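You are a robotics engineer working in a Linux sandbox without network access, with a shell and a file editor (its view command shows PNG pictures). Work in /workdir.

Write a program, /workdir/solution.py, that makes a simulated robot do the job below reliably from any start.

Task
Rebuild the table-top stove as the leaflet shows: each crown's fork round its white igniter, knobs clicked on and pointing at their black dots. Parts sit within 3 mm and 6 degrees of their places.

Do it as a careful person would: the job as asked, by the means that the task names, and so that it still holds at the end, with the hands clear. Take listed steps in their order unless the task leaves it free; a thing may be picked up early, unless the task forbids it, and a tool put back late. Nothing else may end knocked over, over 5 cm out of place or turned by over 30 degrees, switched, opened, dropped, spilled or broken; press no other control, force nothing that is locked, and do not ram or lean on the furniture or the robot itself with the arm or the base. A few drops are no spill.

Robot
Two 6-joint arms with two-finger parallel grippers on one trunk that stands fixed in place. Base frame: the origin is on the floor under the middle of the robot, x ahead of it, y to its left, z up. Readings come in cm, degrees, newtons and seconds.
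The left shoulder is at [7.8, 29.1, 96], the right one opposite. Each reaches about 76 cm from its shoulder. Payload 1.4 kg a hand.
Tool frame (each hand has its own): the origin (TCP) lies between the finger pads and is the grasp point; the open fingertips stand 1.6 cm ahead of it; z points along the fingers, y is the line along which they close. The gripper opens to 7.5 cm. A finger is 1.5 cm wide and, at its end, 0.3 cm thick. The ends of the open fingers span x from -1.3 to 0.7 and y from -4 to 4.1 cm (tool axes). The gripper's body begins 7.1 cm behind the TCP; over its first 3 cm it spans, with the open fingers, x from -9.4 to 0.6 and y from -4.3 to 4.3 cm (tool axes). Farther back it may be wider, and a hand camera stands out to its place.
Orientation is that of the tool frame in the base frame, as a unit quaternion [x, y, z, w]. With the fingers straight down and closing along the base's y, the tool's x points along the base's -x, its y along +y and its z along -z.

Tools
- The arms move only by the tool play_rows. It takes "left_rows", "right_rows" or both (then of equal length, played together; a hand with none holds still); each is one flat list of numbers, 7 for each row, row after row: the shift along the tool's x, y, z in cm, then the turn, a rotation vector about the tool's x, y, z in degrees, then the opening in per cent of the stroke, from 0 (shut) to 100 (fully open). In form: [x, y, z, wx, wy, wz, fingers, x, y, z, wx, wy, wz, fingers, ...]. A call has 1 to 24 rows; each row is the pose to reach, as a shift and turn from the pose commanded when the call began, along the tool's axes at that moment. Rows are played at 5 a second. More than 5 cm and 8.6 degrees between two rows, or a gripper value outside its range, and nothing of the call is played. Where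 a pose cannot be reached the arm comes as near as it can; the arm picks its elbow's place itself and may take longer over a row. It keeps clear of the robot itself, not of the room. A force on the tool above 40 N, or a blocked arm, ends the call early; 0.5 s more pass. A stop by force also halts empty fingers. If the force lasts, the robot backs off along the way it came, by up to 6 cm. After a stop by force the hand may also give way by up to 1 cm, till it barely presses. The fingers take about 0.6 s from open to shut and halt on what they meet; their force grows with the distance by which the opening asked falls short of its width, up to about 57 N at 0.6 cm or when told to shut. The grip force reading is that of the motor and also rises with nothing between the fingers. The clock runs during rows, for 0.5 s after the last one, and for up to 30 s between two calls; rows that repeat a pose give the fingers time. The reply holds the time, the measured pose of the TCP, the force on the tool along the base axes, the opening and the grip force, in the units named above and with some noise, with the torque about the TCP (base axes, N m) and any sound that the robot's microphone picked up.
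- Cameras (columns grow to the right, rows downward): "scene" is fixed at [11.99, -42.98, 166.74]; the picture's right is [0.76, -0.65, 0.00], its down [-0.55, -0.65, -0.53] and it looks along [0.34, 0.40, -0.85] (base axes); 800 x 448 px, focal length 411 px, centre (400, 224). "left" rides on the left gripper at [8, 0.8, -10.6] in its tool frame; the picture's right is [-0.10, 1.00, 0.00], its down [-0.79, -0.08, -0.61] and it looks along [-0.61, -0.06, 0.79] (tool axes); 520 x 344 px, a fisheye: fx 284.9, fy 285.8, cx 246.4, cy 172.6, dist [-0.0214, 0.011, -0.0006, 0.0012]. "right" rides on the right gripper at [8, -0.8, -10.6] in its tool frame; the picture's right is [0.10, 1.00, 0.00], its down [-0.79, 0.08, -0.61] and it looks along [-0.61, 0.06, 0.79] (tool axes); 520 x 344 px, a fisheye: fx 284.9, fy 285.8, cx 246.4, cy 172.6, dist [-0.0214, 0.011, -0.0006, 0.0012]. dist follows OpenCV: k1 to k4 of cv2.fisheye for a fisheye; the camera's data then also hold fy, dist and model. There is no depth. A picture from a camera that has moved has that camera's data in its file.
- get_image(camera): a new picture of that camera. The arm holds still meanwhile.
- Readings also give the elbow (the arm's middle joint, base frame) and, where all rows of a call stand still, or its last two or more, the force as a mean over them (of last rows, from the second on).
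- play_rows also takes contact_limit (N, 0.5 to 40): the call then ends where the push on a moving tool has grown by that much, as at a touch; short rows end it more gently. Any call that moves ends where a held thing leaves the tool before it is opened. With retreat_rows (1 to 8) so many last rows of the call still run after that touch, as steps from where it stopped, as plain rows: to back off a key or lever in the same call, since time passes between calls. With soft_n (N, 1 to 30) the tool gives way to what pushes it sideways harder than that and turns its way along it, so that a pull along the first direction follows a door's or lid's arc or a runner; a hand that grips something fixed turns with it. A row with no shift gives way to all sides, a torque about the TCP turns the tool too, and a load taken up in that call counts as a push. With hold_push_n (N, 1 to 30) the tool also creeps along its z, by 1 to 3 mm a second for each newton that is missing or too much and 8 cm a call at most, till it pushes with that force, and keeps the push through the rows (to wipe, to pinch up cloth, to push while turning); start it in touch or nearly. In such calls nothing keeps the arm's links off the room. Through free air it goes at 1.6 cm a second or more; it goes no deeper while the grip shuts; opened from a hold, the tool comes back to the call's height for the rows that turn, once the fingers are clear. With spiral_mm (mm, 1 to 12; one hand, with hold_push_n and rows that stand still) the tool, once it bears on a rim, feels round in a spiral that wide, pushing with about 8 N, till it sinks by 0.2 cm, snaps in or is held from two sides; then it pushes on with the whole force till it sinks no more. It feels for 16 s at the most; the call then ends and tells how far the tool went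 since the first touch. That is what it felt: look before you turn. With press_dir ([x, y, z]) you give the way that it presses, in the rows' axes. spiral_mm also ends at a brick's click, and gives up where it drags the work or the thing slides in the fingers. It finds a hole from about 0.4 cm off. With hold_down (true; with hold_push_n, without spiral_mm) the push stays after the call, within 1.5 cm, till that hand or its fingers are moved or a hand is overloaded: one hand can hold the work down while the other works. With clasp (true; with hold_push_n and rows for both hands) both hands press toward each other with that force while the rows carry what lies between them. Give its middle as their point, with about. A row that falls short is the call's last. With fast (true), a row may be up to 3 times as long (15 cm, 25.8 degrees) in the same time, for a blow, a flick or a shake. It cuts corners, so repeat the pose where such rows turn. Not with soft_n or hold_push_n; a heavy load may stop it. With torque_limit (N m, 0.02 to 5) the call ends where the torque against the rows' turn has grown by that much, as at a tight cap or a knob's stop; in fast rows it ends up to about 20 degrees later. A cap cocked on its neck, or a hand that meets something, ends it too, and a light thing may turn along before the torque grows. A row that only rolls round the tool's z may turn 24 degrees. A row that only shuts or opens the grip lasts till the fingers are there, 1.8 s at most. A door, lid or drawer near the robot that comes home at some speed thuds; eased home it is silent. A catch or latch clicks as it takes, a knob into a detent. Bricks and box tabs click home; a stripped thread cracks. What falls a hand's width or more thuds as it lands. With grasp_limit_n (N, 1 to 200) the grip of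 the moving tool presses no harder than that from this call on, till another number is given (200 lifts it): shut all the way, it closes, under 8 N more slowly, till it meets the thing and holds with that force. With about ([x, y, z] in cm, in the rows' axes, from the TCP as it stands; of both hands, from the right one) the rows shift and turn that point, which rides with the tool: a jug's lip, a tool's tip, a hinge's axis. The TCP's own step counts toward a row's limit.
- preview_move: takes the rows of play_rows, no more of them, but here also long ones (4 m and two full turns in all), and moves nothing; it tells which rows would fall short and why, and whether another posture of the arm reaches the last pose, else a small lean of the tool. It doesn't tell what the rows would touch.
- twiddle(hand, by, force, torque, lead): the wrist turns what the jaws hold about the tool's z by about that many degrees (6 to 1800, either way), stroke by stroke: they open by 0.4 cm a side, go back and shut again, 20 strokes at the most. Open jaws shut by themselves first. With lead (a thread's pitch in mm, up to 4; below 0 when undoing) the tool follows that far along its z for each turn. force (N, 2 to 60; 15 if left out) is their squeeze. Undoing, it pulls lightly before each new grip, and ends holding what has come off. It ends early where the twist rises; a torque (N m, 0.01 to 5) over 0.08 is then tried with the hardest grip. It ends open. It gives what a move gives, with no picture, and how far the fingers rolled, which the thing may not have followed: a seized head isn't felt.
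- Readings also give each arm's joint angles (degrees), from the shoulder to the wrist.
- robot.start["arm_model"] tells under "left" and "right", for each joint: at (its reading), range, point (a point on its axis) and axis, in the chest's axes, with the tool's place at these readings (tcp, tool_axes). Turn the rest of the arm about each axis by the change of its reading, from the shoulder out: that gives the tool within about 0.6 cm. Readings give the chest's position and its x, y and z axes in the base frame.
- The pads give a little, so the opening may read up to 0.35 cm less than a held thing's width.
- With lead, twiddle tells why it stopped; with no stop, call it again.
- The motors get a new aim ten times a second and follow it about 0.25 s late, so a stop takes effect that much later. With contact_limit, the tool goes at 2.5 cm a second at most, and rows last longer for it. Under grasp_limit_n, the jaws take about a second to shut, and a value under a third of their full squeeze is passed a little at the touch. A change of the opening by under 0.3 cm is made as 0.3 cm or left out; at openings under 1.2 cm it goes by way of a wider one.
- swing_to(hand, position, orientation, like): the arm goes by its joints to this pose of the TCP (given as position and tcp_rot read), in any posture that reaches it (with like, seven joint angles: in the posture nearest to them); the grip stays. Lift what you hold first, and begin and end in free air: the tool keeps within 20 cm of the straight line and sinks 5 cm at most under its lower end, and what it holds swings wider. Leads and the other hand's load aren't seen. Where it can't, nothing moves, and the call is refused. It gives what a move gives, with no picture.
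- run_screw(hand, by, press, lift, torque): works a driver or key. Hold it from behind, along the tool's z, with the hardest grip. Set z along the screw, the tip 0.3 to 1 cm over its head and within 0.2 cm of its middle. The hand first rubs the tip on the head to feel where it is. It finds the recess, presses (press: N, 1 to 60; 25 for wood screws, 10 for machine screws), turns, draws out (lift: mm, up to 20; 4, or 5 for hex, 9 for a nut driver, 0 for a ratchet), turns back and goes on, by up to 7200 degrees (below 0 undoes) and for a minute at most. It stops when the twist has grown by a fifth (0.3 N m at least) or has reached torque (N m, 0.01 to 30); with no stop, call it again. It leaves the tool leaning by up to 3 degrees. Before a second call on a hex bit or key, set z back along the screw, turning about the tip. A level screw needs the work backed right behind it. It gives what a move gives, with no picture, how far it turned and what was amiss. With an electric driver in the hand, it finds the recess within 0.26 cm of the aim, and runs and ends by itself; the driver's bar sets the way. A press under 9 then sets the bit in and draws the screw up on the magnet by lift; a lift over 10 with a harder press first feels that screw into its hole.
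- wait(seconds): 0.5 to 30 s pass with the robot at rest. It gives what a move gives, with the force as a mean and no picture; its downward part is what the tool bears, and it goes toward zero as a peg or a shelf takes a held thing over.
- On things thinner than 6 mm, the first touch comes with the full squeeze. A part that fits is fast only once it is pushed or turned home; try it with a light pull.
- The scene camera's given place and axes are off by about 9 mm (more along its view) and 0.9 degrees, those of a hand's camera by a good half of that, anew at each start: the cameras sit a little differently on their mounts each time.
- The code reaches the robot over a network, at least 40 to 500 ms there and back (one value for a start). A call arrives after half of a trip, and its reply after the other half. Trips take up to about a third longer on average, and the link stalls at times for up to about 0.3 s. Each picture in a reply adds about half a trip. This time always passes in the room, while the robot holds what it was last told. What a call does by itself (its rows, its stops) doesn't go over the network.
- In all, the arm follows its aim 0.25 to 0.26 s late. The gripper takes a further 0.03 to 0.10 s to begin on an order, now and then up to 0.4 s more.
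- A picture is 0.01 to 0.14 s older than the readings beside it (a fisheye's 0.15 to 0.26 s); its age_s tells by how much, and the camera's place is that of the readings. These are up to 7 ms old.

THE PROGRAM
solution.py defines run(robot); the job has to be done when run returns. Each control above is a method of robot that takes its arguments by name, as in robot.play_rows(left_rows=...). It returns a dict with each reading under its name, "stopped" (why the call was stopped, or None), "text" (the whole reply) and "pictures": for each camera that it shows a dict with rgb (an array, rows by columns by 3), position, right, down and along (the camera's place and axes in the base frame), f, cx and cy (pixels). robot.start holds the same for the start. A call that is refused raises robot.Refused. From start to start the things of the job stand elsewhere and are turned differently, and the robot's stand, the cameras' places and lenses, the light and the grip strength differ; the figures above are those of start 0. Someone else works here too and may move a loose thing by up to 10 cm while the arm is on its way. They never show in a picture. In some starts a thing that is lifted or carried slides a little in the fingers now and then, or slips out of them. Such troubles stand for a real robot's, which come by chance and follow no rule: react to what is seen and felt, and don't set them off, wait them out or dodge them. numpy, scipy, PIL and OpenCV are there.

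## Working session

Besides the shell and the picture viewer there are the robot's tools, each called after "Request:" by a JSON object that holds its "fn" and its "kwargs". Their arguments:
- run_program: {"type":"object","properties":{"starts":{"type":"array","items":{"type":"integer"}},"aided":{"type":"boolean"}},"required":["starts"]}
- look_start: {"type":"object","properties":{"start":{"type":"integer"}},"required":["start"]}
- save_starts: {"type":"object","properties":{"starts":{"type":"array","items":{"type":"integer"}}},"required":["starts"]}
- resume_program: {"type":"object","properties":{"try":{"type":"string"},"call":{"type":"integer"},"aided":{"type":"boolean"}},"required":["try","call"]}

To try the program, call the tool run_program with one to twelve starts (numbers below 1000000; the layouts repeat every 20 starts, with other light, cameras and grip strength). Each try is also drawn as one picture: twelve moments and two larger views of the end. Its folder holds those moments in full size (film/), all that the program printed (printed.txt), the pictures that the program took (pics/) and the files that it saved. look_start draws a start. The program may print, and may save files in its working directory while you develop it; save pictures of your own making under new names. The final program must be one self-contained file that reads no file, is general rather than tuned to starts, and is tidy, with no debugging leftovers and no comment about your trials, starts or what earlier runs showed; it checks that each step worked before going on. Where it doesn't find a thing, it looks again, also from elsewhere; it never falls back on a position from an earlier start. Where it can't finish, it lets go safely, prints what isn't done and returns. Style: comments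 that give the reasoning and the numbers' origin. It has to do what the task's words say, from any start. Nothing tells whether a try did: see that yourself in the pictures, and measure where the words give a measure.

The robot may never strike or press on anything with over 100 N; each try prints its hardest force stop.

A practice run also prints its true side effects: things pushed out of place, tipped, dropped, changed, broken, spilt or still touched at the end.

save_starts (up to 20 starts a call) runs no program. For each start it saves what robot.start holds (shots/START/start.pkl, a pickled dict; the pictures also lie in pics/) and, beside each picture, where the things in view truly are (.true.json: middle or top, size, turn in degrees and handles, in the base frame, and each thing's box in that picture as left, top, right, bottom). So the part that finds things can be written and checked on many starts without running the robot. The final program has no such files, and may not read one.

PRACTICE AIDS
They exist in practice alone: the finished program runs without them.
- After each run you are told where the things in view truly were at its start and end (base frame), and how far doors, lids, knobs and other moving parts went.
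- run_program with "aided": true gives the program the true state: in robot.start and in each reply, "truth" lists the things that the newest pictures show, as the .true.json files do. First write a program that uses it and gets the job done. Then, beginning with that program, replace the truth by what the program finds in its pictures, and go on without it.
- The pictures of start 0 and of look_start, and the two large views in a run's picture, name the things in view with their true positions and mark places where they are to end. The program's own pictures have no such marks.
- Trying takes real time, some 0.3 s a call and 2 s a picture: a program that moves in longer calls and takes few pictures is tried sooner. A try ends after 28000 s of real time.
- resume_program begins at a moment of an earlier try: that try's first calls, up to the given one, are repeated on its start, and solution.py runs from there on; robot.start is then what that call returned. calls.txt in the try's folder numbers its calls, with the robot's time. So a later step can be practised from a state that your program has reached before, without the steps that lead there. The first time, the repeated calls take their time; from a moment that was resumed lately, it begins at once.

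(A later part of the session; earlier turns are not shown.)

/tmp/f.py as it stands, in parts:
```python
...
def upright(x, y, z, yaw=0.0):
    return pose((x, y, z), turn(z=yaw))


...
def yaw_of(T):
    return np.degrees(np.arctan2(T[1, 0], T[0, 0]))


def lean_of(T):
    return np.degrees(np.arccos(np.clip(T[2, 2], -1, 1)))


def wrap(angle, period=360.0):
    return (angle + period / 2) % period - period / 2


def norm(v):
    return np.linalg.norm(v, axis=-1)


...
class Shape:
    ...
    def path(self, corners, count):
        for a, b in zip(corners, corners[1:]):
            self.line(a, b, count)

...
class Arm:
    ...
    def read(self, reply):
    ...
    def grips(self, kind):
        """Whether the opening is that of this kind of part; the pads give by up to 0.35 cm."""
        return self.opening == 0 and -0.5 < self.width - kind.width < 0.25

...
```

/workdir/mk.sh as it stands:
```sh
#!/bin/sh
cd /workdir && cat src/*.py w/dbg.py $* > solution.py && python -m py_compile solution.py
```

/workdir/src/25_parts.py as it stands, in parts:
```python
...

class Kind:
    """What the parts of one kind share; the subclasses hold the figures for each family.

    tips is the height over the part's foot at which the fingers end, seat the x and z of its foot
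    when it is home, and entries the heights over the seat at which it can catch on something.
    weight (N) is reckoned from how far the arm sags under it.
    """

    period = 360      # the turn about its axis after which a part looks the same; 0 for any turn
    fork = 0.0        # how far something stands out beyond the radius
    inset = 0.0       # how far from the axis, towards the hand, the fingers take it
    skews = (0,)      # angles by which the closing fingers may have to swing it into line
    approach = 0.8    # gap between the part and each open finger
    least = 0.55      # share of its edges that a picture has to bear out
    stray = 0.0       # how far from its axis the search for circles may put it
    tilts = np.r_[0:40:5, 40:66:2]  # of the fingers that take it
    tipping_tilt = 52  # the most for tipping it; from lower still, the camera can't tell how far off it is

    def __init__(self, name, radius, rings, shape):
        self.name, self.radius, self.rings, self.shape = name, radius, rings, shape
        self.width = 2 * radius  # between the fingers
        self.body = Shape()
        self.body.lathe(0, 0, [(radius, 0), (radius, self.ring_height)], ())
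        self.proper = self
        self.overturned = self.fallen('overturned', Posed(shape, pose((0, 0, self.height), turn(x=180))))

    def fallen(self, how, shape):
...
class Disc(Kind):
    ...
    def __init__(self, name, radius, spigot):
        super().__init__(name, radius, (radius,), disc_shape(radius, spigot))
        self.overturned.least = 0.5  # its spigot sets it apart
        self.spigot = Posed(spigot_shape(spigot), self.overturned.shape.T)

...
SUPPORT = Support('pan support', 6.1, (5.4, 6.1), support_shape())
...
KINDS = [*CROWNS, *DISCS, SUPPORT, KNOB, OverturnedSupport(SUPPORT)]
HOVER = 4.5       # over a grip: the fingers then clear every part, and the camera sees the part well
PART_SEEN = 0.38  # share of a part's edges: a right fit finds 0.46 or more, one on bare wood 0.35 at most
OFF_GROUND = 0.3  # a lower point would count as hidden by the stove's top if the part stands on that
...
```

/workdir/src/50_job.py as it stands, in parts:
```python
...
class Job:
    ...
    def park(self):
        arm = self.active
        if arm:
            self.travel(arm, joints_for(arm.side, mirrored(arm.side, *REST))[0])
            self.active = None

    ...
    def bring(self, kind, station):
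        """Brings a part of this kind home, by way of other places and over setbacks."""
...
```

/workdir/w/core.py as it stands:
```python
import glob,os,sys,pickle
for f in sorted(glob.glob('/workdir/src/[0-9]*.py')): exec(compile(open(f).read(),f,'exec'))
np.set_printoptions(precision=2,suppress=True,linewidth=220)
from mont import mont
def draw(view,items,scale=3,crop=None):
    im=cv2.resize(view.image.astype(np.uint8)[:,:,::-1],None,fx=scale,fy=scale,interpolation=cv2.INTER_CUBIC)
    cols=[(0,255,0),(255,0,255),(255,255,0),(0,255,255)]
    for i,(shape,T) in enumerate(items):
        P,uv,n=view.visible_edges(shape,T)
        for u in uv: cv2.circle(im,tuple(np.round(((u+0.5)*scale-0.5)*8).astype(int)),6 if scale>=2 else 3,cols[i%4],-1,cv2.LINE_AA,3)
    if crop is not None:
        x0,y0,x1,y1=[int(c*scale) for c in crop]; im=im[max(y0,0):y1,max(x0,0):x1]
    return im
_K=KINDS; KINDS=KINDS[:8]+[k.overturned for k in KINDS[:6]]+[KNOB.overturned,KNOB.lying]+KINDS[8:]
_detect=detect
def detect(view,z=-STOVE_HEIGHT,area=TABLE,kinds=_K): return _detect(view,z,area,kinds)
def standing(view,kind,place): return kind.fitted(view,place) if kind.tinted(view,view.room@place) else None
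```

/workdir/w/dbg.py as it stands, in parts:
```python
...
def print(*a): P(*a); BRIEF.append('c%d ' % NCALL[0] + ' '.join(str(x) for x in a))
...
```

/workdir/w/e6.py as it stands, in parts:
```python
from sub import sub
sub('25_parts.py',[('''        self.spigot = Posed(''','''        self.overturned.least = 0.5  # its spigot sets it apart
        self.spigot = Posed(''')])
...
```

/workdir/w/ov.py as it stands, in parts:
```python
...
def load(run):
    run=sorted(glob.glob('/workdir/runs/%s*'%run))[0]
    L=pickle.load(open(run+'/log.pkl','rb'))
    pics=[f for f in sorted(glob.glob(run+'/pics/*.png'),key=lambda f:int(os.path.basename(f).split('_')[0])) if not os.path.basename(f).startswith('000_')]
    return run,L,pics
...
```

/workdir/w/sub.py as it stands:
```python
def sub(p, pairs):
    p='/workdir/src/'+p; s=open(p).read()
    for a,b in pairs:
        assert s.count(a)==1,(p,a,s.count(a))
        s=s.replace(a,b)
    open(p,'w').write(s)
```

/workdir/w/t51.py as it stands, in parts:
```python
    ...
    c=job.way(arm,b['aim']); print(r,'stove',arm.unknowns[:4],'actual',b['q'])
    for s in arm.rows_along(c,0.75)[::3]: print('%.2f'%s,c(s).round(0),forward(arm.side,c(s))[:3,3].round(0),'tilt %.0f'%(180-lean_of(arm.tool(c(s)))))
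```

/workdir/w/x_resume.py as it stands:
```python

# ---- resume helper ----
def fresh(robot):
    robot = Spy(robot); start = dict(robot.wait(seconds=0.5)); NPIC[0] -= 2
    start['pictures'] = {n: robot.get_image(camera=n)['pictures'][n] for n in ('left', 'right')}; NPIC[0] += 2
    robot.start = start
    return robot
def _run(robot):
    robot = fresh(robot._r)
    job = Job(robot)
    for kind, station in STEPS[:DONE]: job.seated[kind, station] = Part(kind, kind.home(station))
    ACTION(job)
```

```bash
cd /workdir/runs/041_start101; grep -n -E "TAKE|Setback|STOP|SHORT|TIGHT|SITS|SLID|Not done|tip_over|set_down|loose|SOUND" log.txt | cut -c1-170 | head -60
```

```text
3:  loose 1 k(-17,23)
6:    loose 2 k(-17,22) k(-19,-14)
9:    loose 4 k(-17,22) k(-19,-14) ops(-7,-33) k(-20,-21)
12:    loose 4 k(-17,22) k(-19,-14) ops(-6,-33) k(-20,-21)
15:    loose 4 k(-17,22) k(-19,-14) ops(-6,-33) k(-20,-21)
17:  loose 4 k(-17,22) k(-19,-14) ops(-6,-33) k(-20,-21)
20:    loose 5 k(-17,22) k(-19,-14) ops(-6,-33) k(-20,-21) ps(9,30)
23:    loose 5 k(-17,23) k(-19,-14) ops(-6,-33) k(-20,-21) ps(9,30)
26:    loose 5 k(-17,23) k(-19,-14) ops(-6,-33) k(-20,-21) ps(9,31)
29:    loose 5 k(-17,23) k(-19,-14) ops(-6,-33) k(-20,-21) ps(10,30)
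33:    loose 5 k(-17,23) k(-19,-14) ops(-6,-33) k(-20,-21) ps(9,30)
34:  SITS pan support 0.73 [ 0.06  0.01  0.39 -0.12]
37:    loose 5 k(-17,23) k(-18,-14) ops(-6,-33) k(-20,-21) ps(9,30)
38:  SITS small disc 0.76 [ 0.03 -0.02  0.09  0.  ]
41:    loose 5 k(-17,23) k(-18,-14) ops(-6,-33) k(-20,-21) ps(9,30)
42:  SITS medium disc 0.75 [ 0.1  -0.02  0.13  0.  ]
47:    loose 5 k(-17,23) k(-18,-14) ops(-6,-33) k(-20,-21) ps(9,30)
48:  SITS medium disc 0.74 [ 0.1  -0.02  0.08  0.  ]
51:    loose 5 k(-17,22) k(-18,-14) ops(-6,-33) k(-20,-21) ps(9,30)
52:  SITS small disc 0.79 [ 0.05 -0.01  0.22  0.  ]
55:    loose 5 k(-17,22) k(-18,-14) ops(-6,-33) k(-20,-21) ps(9,31)
56:  SITS pan support 0.72 [0.04 0.04 0.29 0.01]
58:TAKE pan support left [ 9.44 30.53 -4.8 ] tilt 52 head -55 cost 15.7 [-12.  30.] c54
60:  loose 5 k(-17,22) k(-18,-14) ops(-6,-33) k(-20,-21) ps(10,31)
66:set_down c65 
68:  loose 4 k(-17,23) k(-18,-14) ops(-6,-33) k(-20,-21)
74:TAKE pan support right [-11.3   30.    -4.75] tilt 40 head 60 cost 5.4 final c74
76:  loose 5 k(-17,23) k(-18,-14) ops(-6,-33) k(-20,-21) ps(-11,30)
92:  SITS pan support 0.71 [ 0.07 -0.02  0.16 -0.07]
94:TAKE overturned pan support right [ -6.4  -33.37  -4.7 ] tilt 35 head -142 cost 35.0 final c111
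96:  loose 4 k(-17,23) k(-18,-14) ops(-6,-33) k(-20,-21)
102:tip_over c124 
103:  loose 3 k(-17,23) k(-18,-14) k(-20,-21)
107:  loose 3 k(-17,23) k(-18,-14) k(-20,-21)
110:  loose 4 k(-17,23) k(-18,-14) k(-20,-21) ps(-13,-29)
111:TAKE pan support right [-12.84 -29.25  -4.71] tilt 30 head -41 cost 2.7 final c137
113:  loose 4 k(-17,23) k(-18,-14) k(-20,-21) ps(-13,-29)
127:  SITS pan support 0.65 [ 0.11 -0.02  0.18 -0.  ]
132:    loose 3 k(-17,23) k(-18,-14) k(-20,-21)
133:  SITS pan support 0.73 [ 0.04 -0.03  0.06  0.14]
136:    loose 3 k(-17,23) k(-18,-14) k(-20,-21)
137:  SITS pan support 0.69 [ 0.1  -0.01  0.05  0.25]
140:    loose 3 k(-17,23) k(-18,-14) k(-20,-21)
141:  SITS pan support 0.75 [ 0.05  0.04  0.41 -0.11]
143:TAKE knob right [-18.49 -13.67  -4.72] tilt 30 head 20 cost 4.3 final c180
145:  loose 3 k(-17,23) k(-20,-21) k(-21,-4)
147:  Setback: the knob does not lie as it was seen before.
149:TAKE knob left [-20.51  -4.15  -4.75] tilt 19 head -24 cost 3.0 final c186
151:  loose 3 k(-17,23) k(-20,-21) k(-20,-4)
166:    SOUND heard: snap
172:  SITS knob 0.79 [ 0.04 -0.03  0.16 -0.31]
174:TAKE knob right [-20.06 -20.7   -4.87] tilt 14 head 75 cost 4.1 final c226
176:  loose 2 k(-17,23) k(-20,-21)
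192:    SOUND heard: snap
198:  SITS knob 0.79 [ 0.05  0.03  0.4  -0.87]
200:TAKE knob right [-16.73  22.56  -4.58] tilt 35 head 96 cost 7.9 final c265
202:  loose 1 k(-17,23)
217:    SOUND heard: snap
223:  SITS knob 0.77 [ 0.1   0.05  0.18 -0.16]
228:    loose 0 
```

```bash
cd /workdir/runs/041_start101; sed -n 94,111p log.txt | cut -c1-170; cd ../../w; python - <<'E'
from ov import *
run,L,pics=load('041_start101')
for c in L['calls']:
    if 111<=c['call']<=132: print(c['call'],c['ctx'],c['tool'][:3,3].round(1),'tilt %.0f'%(180-lean_of(c['tool'])),'w',c['width'],'F',np.round(c['force']),'lag',(c['aim']-c['q']).round(1))
ns=[e['n'] for e in L['log'] if 111<=e['call']<=142]; print(ns)
ims=[cv2.imread(pics[n-1])[::-1,::-1].copy() for n in ns[:6]]
for i,n in zip(ims,ns): cv2.putText(i,'#%d'%n,(5,20),0,0.7,(0,255,255),2)
while len(ims)<6: ims.append(0*ims[0])
cv2.imwrite('a.png',np.vstack([np.hstack(ims[i:i+3]) for i in (0,3)]))
E
```

```text
TAKE overturned pan support right [ -6.4  -33.37  -4.7 ] tilt 35 head -142 cost 35.0 final c111
  #31 c115 fix NO 0.00/0 d0.00 marks 0.73/367 d0.05
  loose 4 k(-17,23) k(-18,-14) ops(-6,-33) k(-20,-21)
  close [ -6.42 -33.36  -4.68] 83.0 miss [ 3.34  2.55 -5.79]
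  #32 c118 fix NO 0.00/0 d0.00 marks 0.70/280 d0.10
  close [ -6.42 -33.36  -4.68] 83.1 miss [-0.14  0.32 -0.68]
  #33 c122 fix NO 0.00/0 d0.00 marks 0.68/261 d0.03
  close [ -6.43 -33.36  -4.68] 83.1 miss [-0.1  -0.01 -0.04]
tip_over c124 
  loose 3 k(-17,23) k(-18,-14) k(-20,-21)
explore c131 
survey c131 [ -7. -35.   0.]
  #35 c134 fix 0.81/222 d0.21
  loose 3 k(-17,23) k(-18,-14) k(-20,-21)
survey c134 [ -8 -35   0]
  #36 c137 fix 0.80/233 d0.07
  loose 4 k(-17,23) k(-18,-14) k(-20,-21) ps(-13,-29)
TAKE pan support right [-12.84 -29.25  -4.71] tilt 30 head -41 cost 2.7 final c137
113 ['take'] [-14.8 -39.8   3.1] tilt 35 w 2.98 F [-0.  1.  0.] lag [-0.3 -0.   0.3  0.1 -0.2 -0. ]
116 ['take'] [-11.3 -37.5  -2. ] tilt 35 w 2.98 F [-0.  0.  0.] lag [ 0.3  0.5 -0.4  0.   0.5  0. ]
119 ['take'] [-11.4 -37.4  -2.6] tilt 35 w 2.98 F [-0.  0.  0.] lag [ 0.2  0.5 -0.5  0.4  0.3 -0.2]
120 ['take'] [-11.4 -37.3  -2.6] tilt 35 w 2.98 F [-1.  1.  1.] lag [ 0.2  0.5 -0.2  0.2  0.3 -0.3]
123 ['take'] [-11.4 -37.3  -2.6] tilt 35 w 0.67 F [-2.  0.  1.] lag [ 0.1  0.5  0.  -0.3  0.1  0.1]
124 ['take'] [-11.3 -37.3   1.9] tilt 35 w 0.67 F [-1.  0. -2.] lag [ 0.  -1.4 -0.2 -1.2 -2.2  0. ]
126 ['tip_over'] [-15.9 -26.6   9.1] tilt 81 w 0.67 F [-2. -1. -0.] lag [-0.4  0.2 -0.9 -3.   0.2 -0.4]
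129 ['tip_over'] [ -9.9 -32.1   8.2] tilt 81 w 0.67 F [-0.  0. -2.] lag [-0.2 -0.3 -0.8 -2.7  0.1  0. ]
130 ['tip_over'] [ -9.1 -32.1   9.5] tilt 83 w 7.49 F [-1. -0. -1.] lag [-0.1 -0.  -0.  -0.5  0.1 -0.1]
131 ['tip_over'] [ -8.9 -32.2  14.3] tilt 84 w 7.49 F [-0. -1. -1.] lag [-0.1 -0.3 -0.1 -0.2 -0.   0. ]
132 ['survey'] [ -8.  -35.1  12. ] tilt 5 w 7.49 F [ 2. -0. -1.] lag [-0.3  0.9 -1.6  0.9 -0.4 -0.5]
[30, 31, 32, 33, 34, 35, 36, 37]
```

View /workdir/w/a.png

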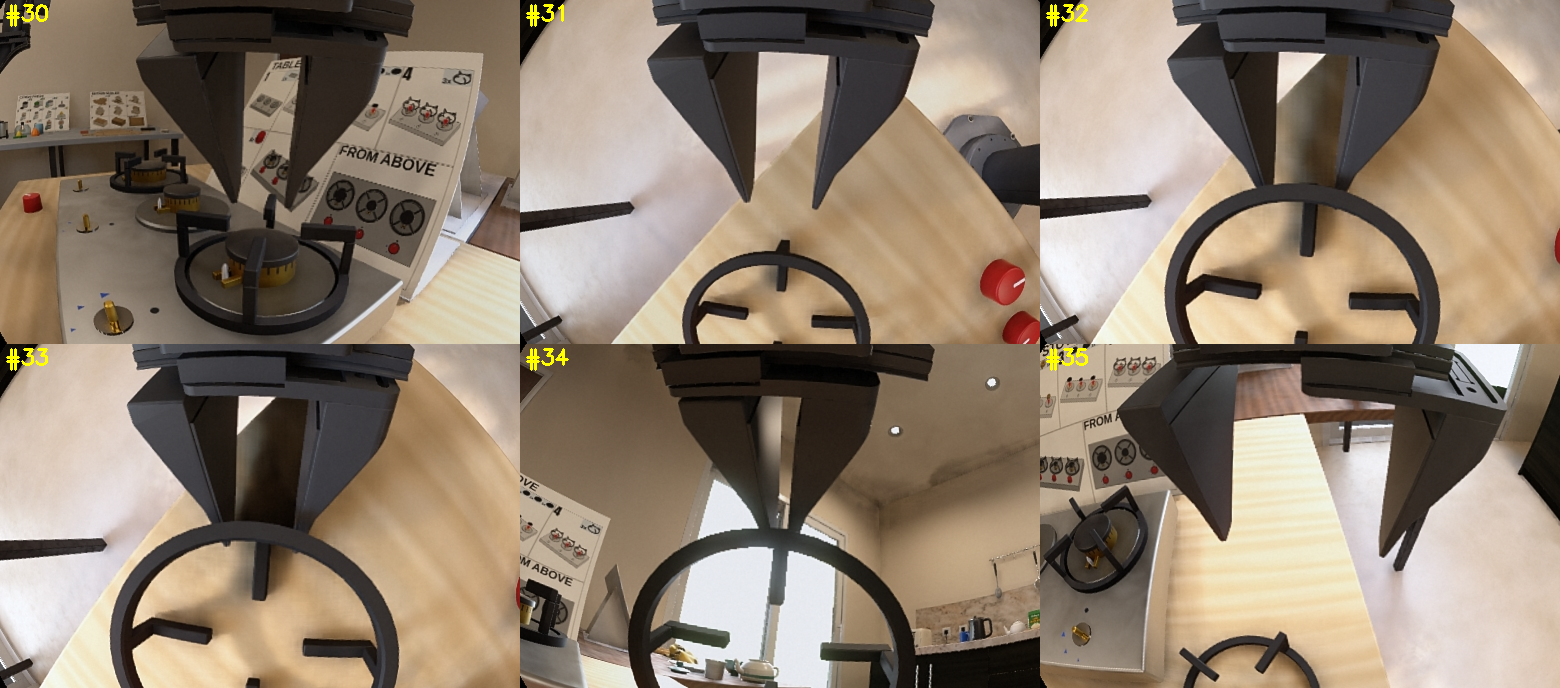

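```bash
cd /workdir; cat > w/x12.py <<'E'
DONE = 7
_gc = grip_costs; NT = [0]
def grip_costs(arm, kind, place, obstacles, grips):
    c = _gc(arm, kind, place, obstacles, grips)
    if kind is KINDS[-1] and grips.ndim == 5:
        if NT[0] < 2: c[..., 0] = np.inf
        if NT[0] == 1: c[..., :4] = np.inf
    return c
_sd = Job.set_down
def set_down(self, arm, spot):
    os_ = arm.held.kind is KINDS[-1]; _sd(self, arm, spot); NT[0] += os_
Job.set_down = set_down
_pf = plan_for
def plan_for(part, *a):
    return None if part.kind is SUPPORT and part.place[1, 3] > 25 and part.place[0, 3] > 5 else _pf(part, *a)
def ACTION(job):
    job.bring(SUPPORT, -14.0); job.park()
E
./mk.sh w/x_resume.py w/x12.py
```

```text
(no output)
```

Request:
{"fn": "resume_program", "kwargs": {"try": "040_start101", "call": 339, "aided": true}}

```text
start 101: the program ran to its end; ended at 729 s after 136 calls; force stops 0; side effects: none; picture: runs/042_start101/film.png
truly, at the start (base frame, cm): table-top stove middle [59.4, -7.3, 77.4], turned -89.0 degrees; large burner crown middle [42.5, 4.7, 74.8], turned -159.0 degrees; large burner disc middle [50.6, -34.6, 74.6], turned -106.0 degrees; pan support middle [68.2, 23.4, 76.1], turned 81.0 degrees; small burner crown middle [41.3, -13.0, 74.8], turned -21.0 degrees; small burner disc middle [59.2, -39.7, 74.6], turned -156.0 degrees; pan support middle [78.6, -38.4, 76.1], turned 13.0 degrees; medium burner crown middle [41.9, -4.9, 74.8], turned 89.0 degrees; medium burner disc middle [42.0, -35.7, 74.6], turned -15.0 degrees; pan support middle [47.3, 30.1, 76.1], turned 18.0 degrees; red stove knob middle [42.1, 14.9, 75.2], turned 57.0 degrees; red stove knob middle [41.1, -21.3, 75.2], turned -104.0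 degrees; red stove knob middle [39.7, -28.4, 75.2], turned 61.0 degrees
truly, at the end (base frame, cm): table-top stove middle [59.4, -7.3, 77.4], turned -89.0 degrees; large burner crown middle [61.5, 6.8, 80.2], turned -90.0 degrees; large burner disc middle [62.1, 6.8, 81.0], turned -106.0 degrees; pan support middle [68.2, 23.4, 76.1], turned 81.0 degrees; small burner crown middle [61.7, -7.2, 80.2], turned -88.0 degrees; small burner disc middle [62.3, -7.1, 81.0], turned -81.0 degrees; pan support middle [62.5, -21.1, 80.9], turned -88.0 degrees; medium burner crown middle [62.0, -21.2, 80.2], turned -89.0 degrees; medium burner disc middle [62.6, -21.1, 81.0], turned 30.0 degrees; pan support middle [62.1, 6.8, 80.9], turned 1.0 degrees; red stove knob middle [42.1, 14.9, 75.2], turned 57.0 degrees; red stove knob middle [41.1, -21.3, 75.2], turned -104.0 degrees; red stove knob middle [39.7, -28.4, 75.2], turned 61.0 degrees

calls 136 pics 34 robot time 728.5 real 322
```

```bash
cd /workdir/runs/042_start101; grep -n -E "TAKE|Setback|STOP|SHORT|TIGHT|SITS|SLID|Not done|tip_over|set_down|SOUND|load|close" log.txt | cut -c1-170 | head -50; cd ../../w; python - <<'E'
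from ov import *
run,L,pics=load('042_start101')
print(max((round(float(norm(np.array(c['force']))),1),c['call'],c['ctx']) for c in L['calls']))
es=[e for e in L['log'] if e['ctx'][:1] in (['take'],['set_down'],['tip_over'])]; print([(e['n'],e['ctx'][0]) for e in es])
ns=[e['n'] for e in es][:9]
ims=[cv2.imread(pics[n-1])[::-1,::-1].copy() for n in ns]
for i,n in zip(ims,ns): cv2.putText(i,'#%d'%n,(5,20),0,0.7,(0,255,255),2)
cv2.imwrite('a.png',np.vstack([np.hstack(ims[i:i+3]) for i in (0,3,6)]))
E
```

```text
30:TAKE overturned pan support right [ -6.39 -33.36  -4.72] tilt 30 head -52 cost 40.4 [-12. -30.] c34
33:  close [ -6.38 -33.38  -4.74] 82.6 miss [ 2.1  -2.62 -6.88]
35:  close [ -6.47 -33.64  -4.71] 82.5 miss [-0.19 -0.25 -0.42]
37:  close [ -6.46 -33.64  -4.69] 82.4 miss [ 0.14 -0.06  0.05]
38:set_down c48 
39:  #16 c51 fix 0.78/157 d0.14 load 0.47  [ 0.  -0.   0.1  0.   0.   0.4] at [-12.28 -29.87  -0.84] lean 0.4 yaw 119.4 w 0.64
46:TAKE overturned pan support right [-12.1  -30.09  -4.75] tilt 45 head -15 cost 41.0 [-12.1  -30.09] c57
49:  close [-11.98 -29.94  -4.76] 119.9 miss [ 5.16 -1.15 -5.75]
51:  close [-12.04 -30.11  -4.75] 119.5 miss [-0.06 -0.13 -0.13]
52:set_down c65 
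53:  #19 c68 fix 0.75/181 d0.17 load 0.40  [-0.1  0.   0.  -0.1  0.6 -0.9] at [-12.45 -29.76  -0.54] lean 0.9 yaw 121.1 w 0.61
60:TAKE overturned pan support right [-12.01 -30.    -4.75] tilt 35 head -104 cost 33.5 final c74
63:  close [-12.01 -30.    -4.74] 119.9 miss [ 0.86  4.18 -6.  ]
65:  close [-12.01 -30.    -4.75] 119.9 miss [ 0.17  0.01 -0.14]
67:  close [-12.01 -30.    -4.75] 119.9 miss [ 0.04 -0.01 -0.07]
68:tip_over c88 
83:TAKE pan support right [-14.07 -29.66  -4.75] tilt 25 head -36 cost 1.9 final c107
86:  close [-13.85 -29.56  -4.86] 8.5 miss [ 0.24  0.22 -4.46]
88:  close [-14.08 -29.75  -4.71] 8.6 miss [ 0.17 -0.1  -0.33]
90:  close [-14.21 -29.8   -4.62] 8.6 miss [ 0.08 -0.14  0.11]
92:  #31 c123 fix 0.73/504 d0.17 load 0.67  [-0.  -0.   0.   0.1  0.   0.2] at [  3.08 -14.15   3.9 ] lean 0.3 yaw 89.4 w 0.67
93:  #32 c126 fix 0.68/415 d0.02 load 0.71  [-0.  -0.1  0.   0.   0.   0.4] at [  2.89 -14.11   0.8 ] lean 0.4 yaw 89.6 w 0.67
96:    #33 c130 fix 0.68/404 d0.17 load 0.74  [-0.1 -0.1  0.  -0.3  0.2  0.2] at [  2.92 -13.92   0.02] lean 0.2 yaw 90.5 w 0.67
100:  SITS pan support 0.74 [0.1  0.   0.15 0.46]
(4.6, 54, ['set_down', 'lower'])
[(13, 'take'), (14, 'take'), (15, 'take'), (16, 'set_down'), (17, 'take'), (18, 'take'), (19, 'set_down'), (20, 'take'), (21, 'take'), (22, 'take'), (23, 'tip_over'), (28, 'take'), (29, 'take'), (30, 'take')]
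```

View /workdir/w/a.png

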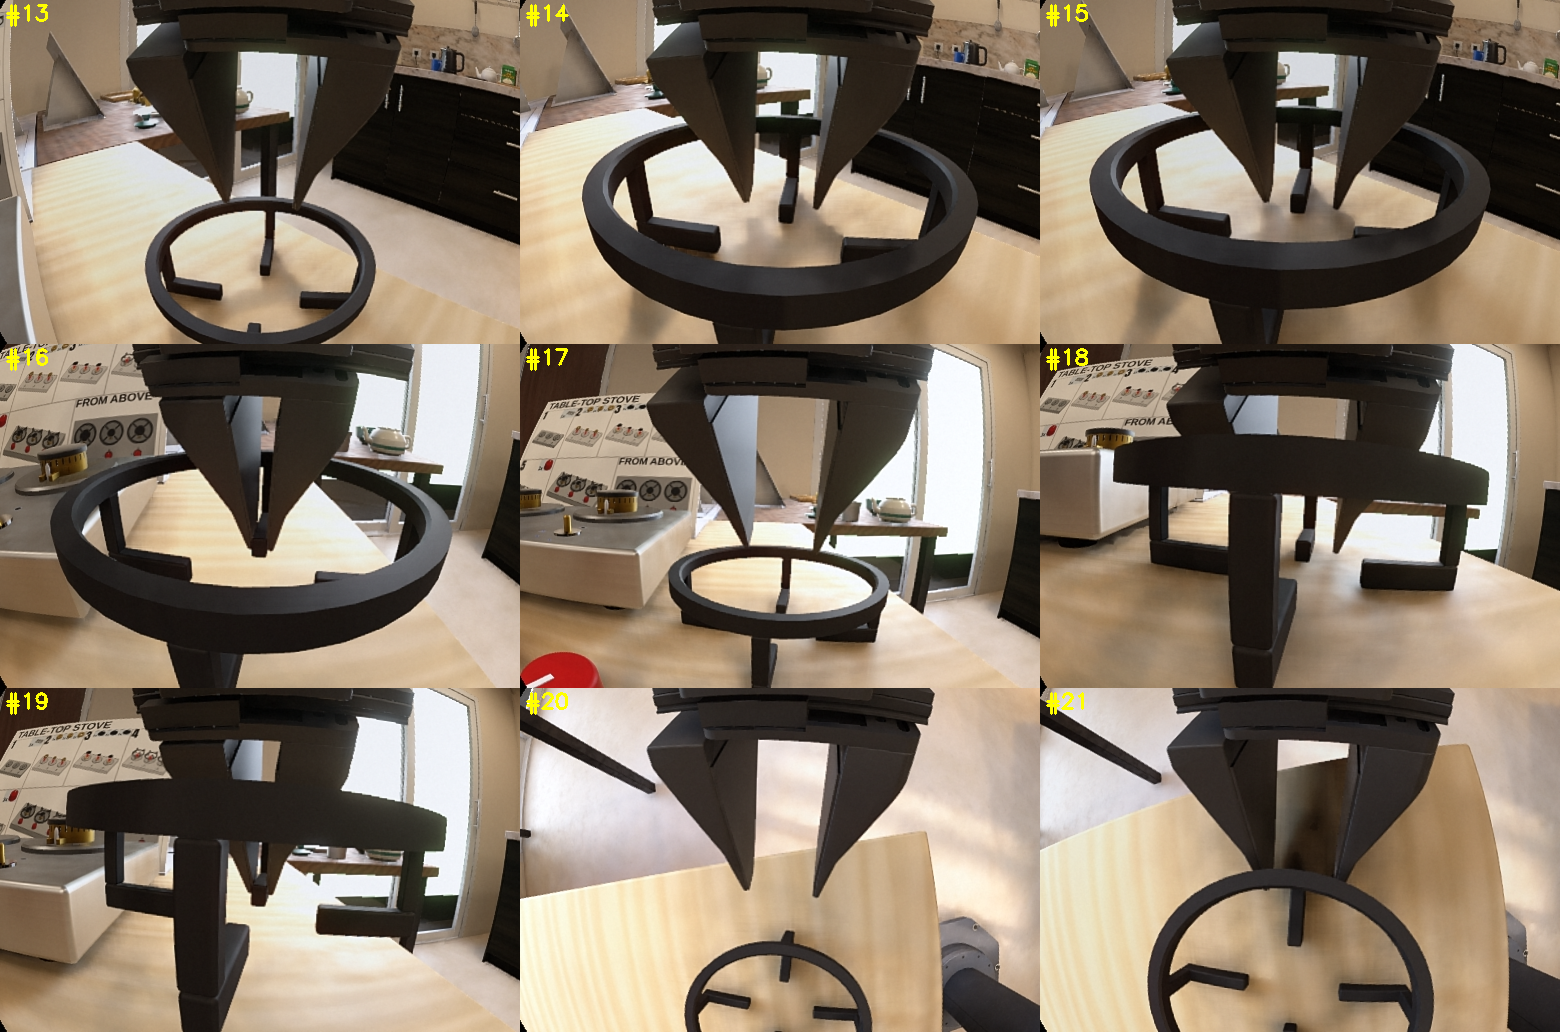

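```bash
cd /workdir/w; cat > t85.py <<'E'
# knob turn: measured at the checks against truth, and the true turn itself
from ov import *
rows=[]
for r in sorted(glob.glob('/workdir/runs/03[78]*')):
    run,L,pics=load(os.path.basename(r))
    for e in L['log']:
        if 'home' not in e or not e['truth']: continue
        st=[t for t in e['truth'] if t['name']=='table-top stove'][0]; S=upright(*st['centre'][:2],78.75,st['yaw']+90)
        for k,pl in e['found']:
            if k not in (0,1,2,7) or pl[2,3]<-1: continue
            c=[t for t in e['truth'] if KINDS[k].name.split()[-1] in t['name'] and norm(np.array(t['centre'][:2])-(S@pl)[:2,3])<1.5]
            if c: rows.append((k==7,e['ctx'][0]=='seat',yaw_of(pl),wrap(c[0]['yaw']-st['yaw']),int(run.split('start')[1]),e['n']))
R=np.array(rows,float)
for kn in (0,1):
  for seat in (1,0):
    X=R[(R[:,0]==kn)&(R[:,1]==seat)]; d=X[:,2]-X[:,3]
    print('knob' if kn else 'crown','seat' if seat else 'review',len(X),'err mean %.2f sd %.2f max %.1f'%(d.mean(),d.std(),abs(d).max()),'true hist',np.bincount(abs(X[:,3]).astype(int)))
print(R[(R[:,0]==1)&(abs(R[:,3])>=3)][:,1:])
E
python t85.py; cd ../runs/040_start106; cat printed.txt | cut -c1-100; ls pics | grep png | tail -22 | tr '\n' ' '
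```

```text
crown seat 60 err mean -0.00 sd 0.63 max 1.5 true hist [36 24]
crown review 60 err mean 0.13 sd 0.96 max 4.9 true hist [36 24]
knob seat 60 err mean 0.14 sd 0.61 max 2.2 true hist [26 27  5  2]
knob review 60 err mean 0.12 sd 0.67 max 2.1 true hist [26 27  5  2]
[[  1.    -2.8   -3.    44.   102.  ]
 [  0.    -3.05  -3.    44.   117.  ]
 [  1.     2.31   3.    67.   124.  ]
 [  0.     2.84   3.    67.   126.  ]]
Setback: the left arm did not get there: stopped in row 5 (left hand): the held thing left the tool;
Setback: the left arm did not get there: stopped in row 5 (left hand): the held thing left the tool;
544_left.png 548_left.png 558_left.png 562_right.png 565_right.png 571_right.png 577_right.png 583_right.png 590_right.png 594_right.png 603_right.png 606_right.png 610_right.png 616_right.png 622_right.png 628_right.png 633_right.png 637_right.png 646_right.png 649_right.png 652_right.png 657_left.png 
```

```bash
cd /workdir/runs/040_start106/pics; python - <<'E'
import cv2,numpy as np
fs=['606_right','610_right','616_right','622_right','628_right','633_right','637_right','646_right','649_right']
ims=[cv2.imread(f+'.png')[::-1,::-1].copy() for f in fs]
for i,f in zip(ims,fs): cv2.putText(i,f,(5,20),0,0.7,(0,255,255),2)
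cv2.imwrite('/workdir/w/a.png',np.vstack([np.hstack(ims[i:i+3]) for i in (0,3,6)]))
E
sed -n '555,600p' ../calls.txt | awk '{printf "%s:%s:%s ", $1,$2,substr($4,1,4)}'
```

```text
555:858.1:play 556:859.4:wait 557:859.6:get_ 558:861.4:play 559:862.3:play 560:863.2:play 561:864.1:play 562:865.3:wait 563:865.5:get_ 564:867.2:play 565:868.9:play 566:874.6:play 567:875.8:wait 568:876.0:get_ 569:878.0:play 570:879.0:play 571:879.9:play 572:880.9:play 573:882.1:wait 574:882.3:get_ 575:884.1:play 576:885.0:play 577:885.9:play 578:887.2:wait 579:887.4:get_ 580:889.8:play 581:893.1:play 582:894.3:wait 583:894.5:get_ 584:896.3:play 585:897.8:play 586:899.4:play 587:901.5:play 588:902.4:play 589:903.7:play 590:905.5:play 591:906.7:wait 592:906.9:get_ 593:910.8:play 594:912.0:wait 595:912.2:get_ 596:914.9:play 597:916.1:wait 598:916.3:get_ 599:921.7:play 600:925.9:play 
```

View /workdir/w/a.png

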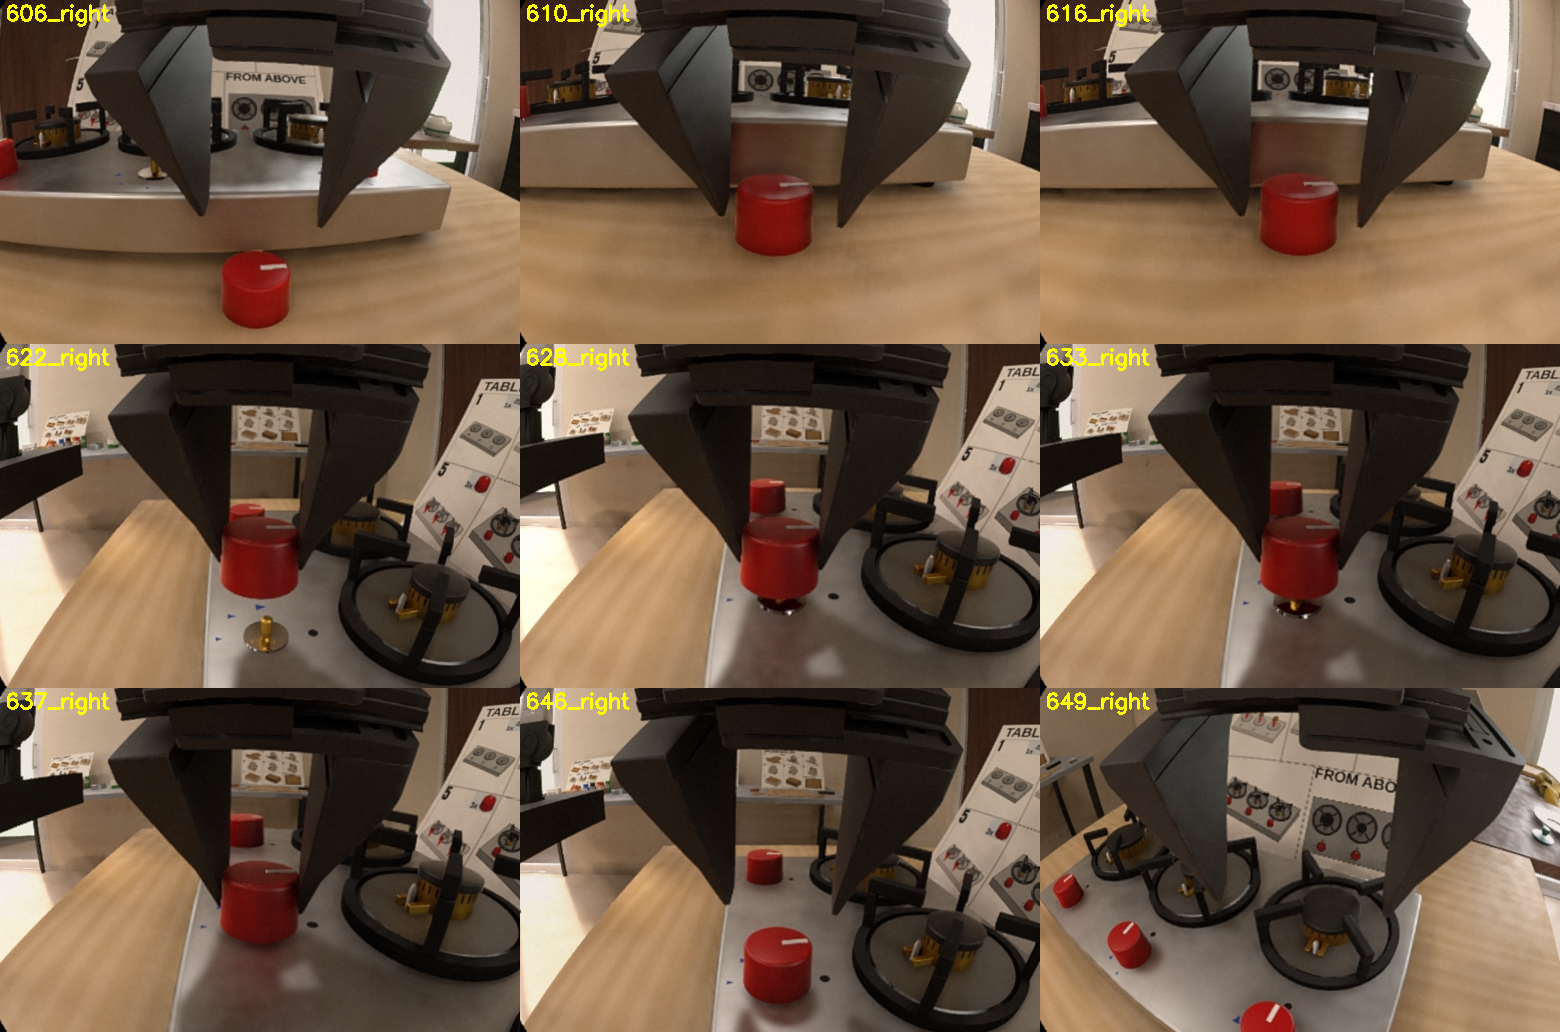

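```bash
cd /workdir/w; python - <<'E'
from sub import sub
s=open('../src/25_parts.py').read()
a=s.index("    period = 360 "); b=s.index("    def __init__(self, name, radius, rings, shape):")
s=s[:a]+'''    period = 360       # the turn about its axis after which a part looks the same; 0 for any turn
    fork = 0.0         # how far something stands out beyond the radius
    inset = 0.0        # how far from the axis, towards the hand, the fingers take it
    tilts = TILTS      # with which the fingers may take it
    tipping_tilt = 52  # the most of them for tipping it; from lower still, the camera can't tell how far off it is
    skews = (0,)       # angles by which the closing fingers may have to swing it into line
    approach = 0.8     # gap between the part and each open finger
    least = 0.55       # share of its edges that a picture has to bear out
    stray = 0.0        # how far from its axis the search for circles may put it

'''+s[b:]
open('../src/25_parts.py','w').write(s)
sub('25_parts.py',[("HOVER = 4.5       # over a grip: the fingers then clear every part, and the camera sees the part well\n",""),
("\nclass Kind:\n","""
TILTS = np.r_[0:40:5, 40:66:2]  # finer where the reach depends on them
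HOVER = 4.5                     # over a grip: the fingers then clear every part, and the camera sees the part well


class Kind:
""")])
E
cd ..; diff -u <(cat src_bak_040/*.py) <(cat src/*.py); awk 'length>120{print FILENAME": "FNR}' src/*.py
```

```text
--- /dev/fd/63	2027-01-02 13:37:19.240820798 +0000
+++ /dev/fd/62	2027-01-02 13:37:19.240820798 +0000
@@ -572,6 +572,10 @@
 # The kinds of part, and finding them in a picture.
 # ----------------------------------------------------------------------------------------------
 
+TILTS = np.r_[0:40:5, 40:66:2]  # finer where the reach depends on them
+HOVER = 4.5                     # over a grip: the fingers then clear every part, and the camera sees the part well
+
+
 class Kind:
     """What the parts of one kind share; the subclasses hold the figures for each family.
 
@@ -580,13 +584,15 @@
     weight (N) is reckoned from how far the arm sags under it.
     """
 
-    period = 360      # the turn about its axis after which a part looks the same; 0 for any turn
-    fork = 0.0        # how far something stands out beyond the radius
-    inset = 0.0       # how far from the axis, towards the hand, the fingers take it
-    skews = (0,)      # angles by which the closing fingers may have to swing it into line
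-    approach = 0.8    # gap between the part and each open finger
-    least = 0.55      # share of its edges that a picture has to bear out
-    stray = 0.0       # how far from its axis the search for circles may put it
+    period = 360       # the turn about its axis after which a part looks the same; 0 for any turn
+    fork = 0.0         # how far something stands out beyond the radius
+    inset = 0.0        # how far from the axis, towards the hand, the fingers take it
+    tilts = TILTS      # with which the fingers may take it
+    tipping_tilt = 52  # the most of them for tipping it; from lower still, the camera can't tell how far off it is
+    skews = (0,)       # angles by which the closing fingers may have to swing it into line
+    approach = 0.8     # gap between the part and each open finger
+    least = 0.55       # share of its edges that a picture has to bear out
+    stray = 0.0        # how far from its axis the search for circles may put it
 
     def __init__(self, name, radius, rings, shape):
         self.name, self.radius, self.rings, self.shape = name, radius, rings, shape
@@ -670,6 +676,17 @@
         """The cost of taking it with this heading in its own frame."""
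         return 0.0
 
+    def hover(self, tool):
+        """The tool's pose from which it goes straight to a grip."""
+        return raised(tool, HOVER)
+
+    def release(self, heading, tilt):
+        """The tool's pose over a spot for letting go of a fallen part that it has pitched past its edge."""
+        axes, (points, radii) = leaning(heading, tilt - self.tipping), hand_points(self.width)
+        # As low as the back of the hand allows; the part falls towards the hand, by most of its radius.
+        height = max(self.radius + 0.6, 2.0 - ((points - FINGER_CORNER) @ axes[2] - radii).min())
+        return pose((0, 0, height) - 0.7 * self.radius * level(heading) - axes @ FINGER_CORNER, axes)
+
 
 class Crown(Kind):
     height, ring_height, fork, tips, weight = CROWN_HEIGHT, CROWN_HEIGHT, 1.3, 0.5, 0.8
@@ -761,6 +778,40 @@
         return green < -0.7
 
 
+class OverturnedSupport(Support):
+    """It lies on its bars, and its ring is wider than the grip. The hand holds it with the camera over its middle.
+
+    Tilted forward, the fingers reach through the ring for a bar, which does for moving it. To tip it they
+    have to stay outside, so they tilt back as far as the table allows and reach in under the ring for a post.
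+    """
+
+    ring_height, skews, tilts, tipping_tilt = Support.height, (0, -15, 15), np.array([-35, 30, 35, 40, 45]), -35
+    tipping = 116  # it balances on its edge at 104 degrees
+
+    def __init__(self, proper):
+        super().__init__(proper.overturned.name, proper.radius, proper.rings, proper.overturned.shape)
+        self.proper, self.body = proper, Shape()
+
+    def marker(self):
+        return carry(self.shape.T, super().marker())
+
+    def skin(self, eye):
+        return carry(self.shape.T, super().skin(eye))
+
+    def grip(self, heading, tilt, skew=0):
+        # Both grips leave 2.5 mm to the table and 5 mm to the ring.
+        axes, (out, up) = leaning(heading + skew + 180, tilt), (4.95, 1.05) if tilt < 0 else (2.8, 0.25)
+        return pose((0, 0, up) - out * level(heading) - axes @ FINGER_CORNER, axes)
+
+    def hover(self, tool):
+        return tool @ pose((0, 0, -7.5))
+
+    def release(self, heading, tilt):
+        # It hangs 11.3 cm down from the fingers, and falls through under the hand.
+        axes = leaning(heading, tilt + self.tipping)
+        return pose((0, 0, 12) + 0.7 * self.radius * level(heading) - axes @ FINGER_CORNER, axes)
+
+
 class Knob(Kind):
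     height, ring_height, tips, weight = 2.4, 2.34, 0.8, 0.1
     seat, entries = (SPINDLE_X, 0.18), (1.18,)
@@ -802,7 +853,7 @@
          for size, radius, spigot in zip(SIZES, (2.925, 2.478, 2.03), (1.52, 1.17, 0.81))]
 SUPPORT = Support('pan support', 6.1, (5.4, 6.1), support_shape())
 KNOB = Knob('knob', 1.745, (1.615,), knob_shape())
-KINDS = [*CROWNS, *DISCS, SUPPORT, KNOB]
+KINDS = [*CROWNS, *DISCS, SUPPORT, KNOB, OverturnedSupport(SUPPORT)]
 PART_SEEN = 0.38  # share of a part's edges: a right fit finds 0.46 or more, one on bare wood 0.35 at most
 OFF_GROUND = 0.3  # a lower point would count as hidden by the stove's top if the part stands on that
 TABLE = (-29, 33, -48, 48)  # the table's top round the stove, with a few cm to spare
@@ -893,7 +944,7 @@
             found += [kind.fitted(view, place) for place in near if kind.tinted(view, view.room @ place)]
     parts = []
     for part in sorted((p for p in found if p.support > p.kind.least and p.shown > 0.5),
-                       key=lambda p: -p.support - (p.kind is SUPPORT)):
+                       key=lambda p: -p.support - (p.kind.proper is SUPPORT)):
         if not any(part.overlaps(other) for other in parts):
             parts.append(part)
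     return parts
@@ -1202,8 +1253,7 @@
 # done as the part lies, it is first set down elsewhere or turned, or passed to the other arm.
 # ----------------------------------------------------------------------------------------------
 
-HEADINGS, TILTS = np.arange(0, 360, 15), np.r_[0:40:5, 40:66:2]
-HOVER = 4.5    # over a grip: the fingers then clear every part, and the camera sees the part well
+HEADINGS = np.arange(0, 360, 15)
 REGRASP = 5.0  # the cost of setting a part down on the way
 SPOTS = ([(x, y) for x in (-20, -17) for y in range(-28, 29, 4)]
          + [(x, y) for x in (-12, -6, 0) for y in (-35, -30, -26, 26, 30, 35)])  # where parts may be set down
@@ -1253,14 +1303,15 @@
     def round_load(self, part, tools):
         """The room under a held part with the hand at these poses."""
         radius = part.kind.radius + part.kind.fork
-        rim = carry(part.place, [share * radius * level(a) for a in range(0, 360, 30) for share in (0.5, 1)])
-        return self.gaps(carry(tools, rim)).min((-1, -2))
+        rims = [share * radius * level(a) + (0, 0, z) for a in range(0, 360, 30)
+                for share, z in ((0.5, 0), (1, 0), (1, part.kind.height))]
+        return self.gaps(carry(tools @ part.place, rims)).min((-1, -2))
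 
 
 def grip_costs(arm, kind, place, obstacles, grips):
     """How awkward it is for this arm to hold a part at this pose with each grip; inf if it can't."""
     tools = place @ grips
-    (q, spare, margin), (_, spare_over, margin_over) = arm.solve(tools), arm.solve(raised(tools, HOVER))
+    (q, spare, margin), (_, spare_over, margin_over) = arm.solve(tools), arm.solve(kind.hover(tools))
     spare, margin = np.minimum(spare, spare_over), np.minimum(margin, margin_over)
     can = (spare > 0.45) & (margin > 4)
     room, sight = np.zeros((2, *can.shape))
@@ -1295,17 +1346,9 @@
 
     Gives the cost and the tool's pose for each of these tilts of the grip.
     """
-    kind, (points, radii) = part.kind, hand_points(part.kind.width)
-
-    def release(heading, tilt):
-        axes = leaning(heading, tilt - kind.tipping)
-        # As low as the back of the hand allows; the part falls towards the hand, by most of its radius.
-        height = max(kind.radius + 0.6, 2.0 - ((points - FINGER_CORNER) @ axes[2] - radii).min())
-        return pose((0, 0, height) - 0.7 * kind.radius * level(heading) - axes @ FINGER_CORNER, axes)
-
-    releases = np.array([[release(heading, tilt) for tilt in tilts] for heading in HEADINGS])
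+    releases = np.array([[part.kind.release(heading, tilt) for tilt in tilts] for heading in HEADINGS])
     spots = spots_for(part, obstacles, 5.0) or [(part.place, np.inf)]
-    costs = np.vstack([grip_costs(arm, kind, spot, obstacles, releases) + cost for spot, cost in spots])
+    costs = np.vstack([grip_costs(arm, part.kind, spot, obstacles, releases) + cost for spot, cost in spots])
     return costs.min(0), np.vstack([spot @ releases for spot, _ in spots])[costs.argmin(0), np.arange(len(tilts))]
 
 
@@ -1320,7 +1363,7 @@
 def plan_for(part, home, arms, obstacles):
     """The cheapest way to bring a part home, or else onto its foot, with one stop on the way at most. Or None."""
     kind, count = part.kind, len(HEADINGS)
-    grips = np.array([[[kind.grip(heading, tilt, skew) for tilt in TILTS] for heading in HEADINGS]
+    grips = np.array([[[kind.grip(heading, tilt, skew) for tilt in kind.tilts] for heading in HEADINGS]
                       for skew in kind.skews])
     sides = np.array([kind.grip_cost(heading) for heading in HEADINGS])[:, None]
     turned = (np.arange(count)[:, None] + np.arange(count)) % count
@@ -1331,7 +1374,7 @@
 
     def cheapest(total, target, final):
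         a, k, h, t = np.unravel_index(total.argmin(), total.shape)
-        return Plan(total.min(), part, arms[a], HEADINGS[h], TILTS[t], kind.skews[takes[a, :, h, t].argmin()],
+        return Plan(total.min(), part, arms[a], HEADINGS[h], kind.tilts[t], kind.skews[takes[a, :, h, t].argmin()],
                     target @ upright(0, 0, 0, HEADINGS[k]), final)
 
     takes = np.array([grip_costs(arm, kind, part.resting(), obstacles, grips) for arm in arms])
@@ -1341,8 +1384,8 @@
         seat = 2 * costs(home)  # the seat asks for more care than the table
         seat[:, HEADINGS % (kind.period or 1) != 0] = np.inf
     else:
-        seat = np.array([tippings(part, arm, obstacles, TILTS)[0] for arm in arms])[:, None, None]
-        seat[..., TILTS > 52] = np.inf  # from lower still, the camera can't tell how far off the part is
+        seat = np.array([tippings(part, arm, obstacles, kind.tilts)[0] for arm in arms])[:, None, None]
+        seat[..., kind.tilts > kind.tipping_tilt] = np.inf
     plans = [cheapest(take + seat, home, True)]
     if plans[0].cost > seat.min() + REGRASP:
         for spot, cost in spots_for(part, obstacles):
@@ -1573,7 +1616,7 @@
     def take(self, plan):
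         arm, part, kind, planned = plan.arm, plan.part, plan.part.kind, plan.part.resting()
         arm.opening = min(100.0, 100 * (kind.width + 2 * kind.approach) / STROKE)
-        self.travel(arm, arm.joints(raised(planned @ plan.taking, HOVER)))
+        self.travel(arm, arm.joints(kind.hover(planned @ plan.taking)))
         view, part.distance = self.look(arm), np.inf
         self.scan(view)
         # From above, a disc's spigot may not show, and the search passes over what is seen too flatly.
@@ -1644,7 +1687,7 @@
         (cost,), (tool,) = tippings(part, arm, self.obstacles(), [tilt])
         if not np.isfinite(cost):
             raise Setback(f'there is no room to tip the {part.kind.name}')
-        self.travel(arm, arm.joints(raised(tool, HOVER)))
+        self.travel(arm, arm.joints(part.kind.hover(tool)))
         self.scan(self.look(arm))
         arm.move(tool, pace=0.25)
         self.lose(arm.held.at(arm.tool() @ arm.held.place))
```

```bash
cd /workdir/w; (timeout 500 python t75.py 0 1 > o1.txt & timeout 500 python t75.py 1 1 > o2.txt; wait); cat o1.txt o2.txt | tr '\n' ';' | cut -c1-1200; cd ..; cat src/*.py > solution.py; python -m py_compile solution.py && wc solution.py
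```

```text
0 13 [(14, 11, 50, [])] 7s;2 13 [(15, 10, 46, [])] 11s;4 13 [(14, 10, 42, [])] 10s;6 13 [(14, 10, 42, [])] 11s;8 13 [(15, 12, 44, [])] 7s;10 13 [(15, 14, 52, [])] 5s;12 13 [(15, 15, 52, [])] 8s;14 13 [(16, 12, 44, [])] 8s;16 13 [(12, 7, 48, [])] 3s;18 13 [(13, 14, 50, [])] 9s;1 13 [(13, 13, 52, [])] 12s;3 13 [(14, 11, 46, [])] 7s;5 13 [(13, 13, 50, [])] 5s;7 13 [(15, 15, 52, [])] 8s;9 13 [(17, 41, 56, [])] 12s;11 13 [(12, 8, 48, [])] 8s;13 13 [(14, 10, 50, [])] 7s;15 13 [(14, 14, 50, [])] 5s;17 13 [(14, 12, 52, [])] 4s;19 13 [(14, 11, 48, [])] 6s;
 1831 12224 92872 solution.py
```

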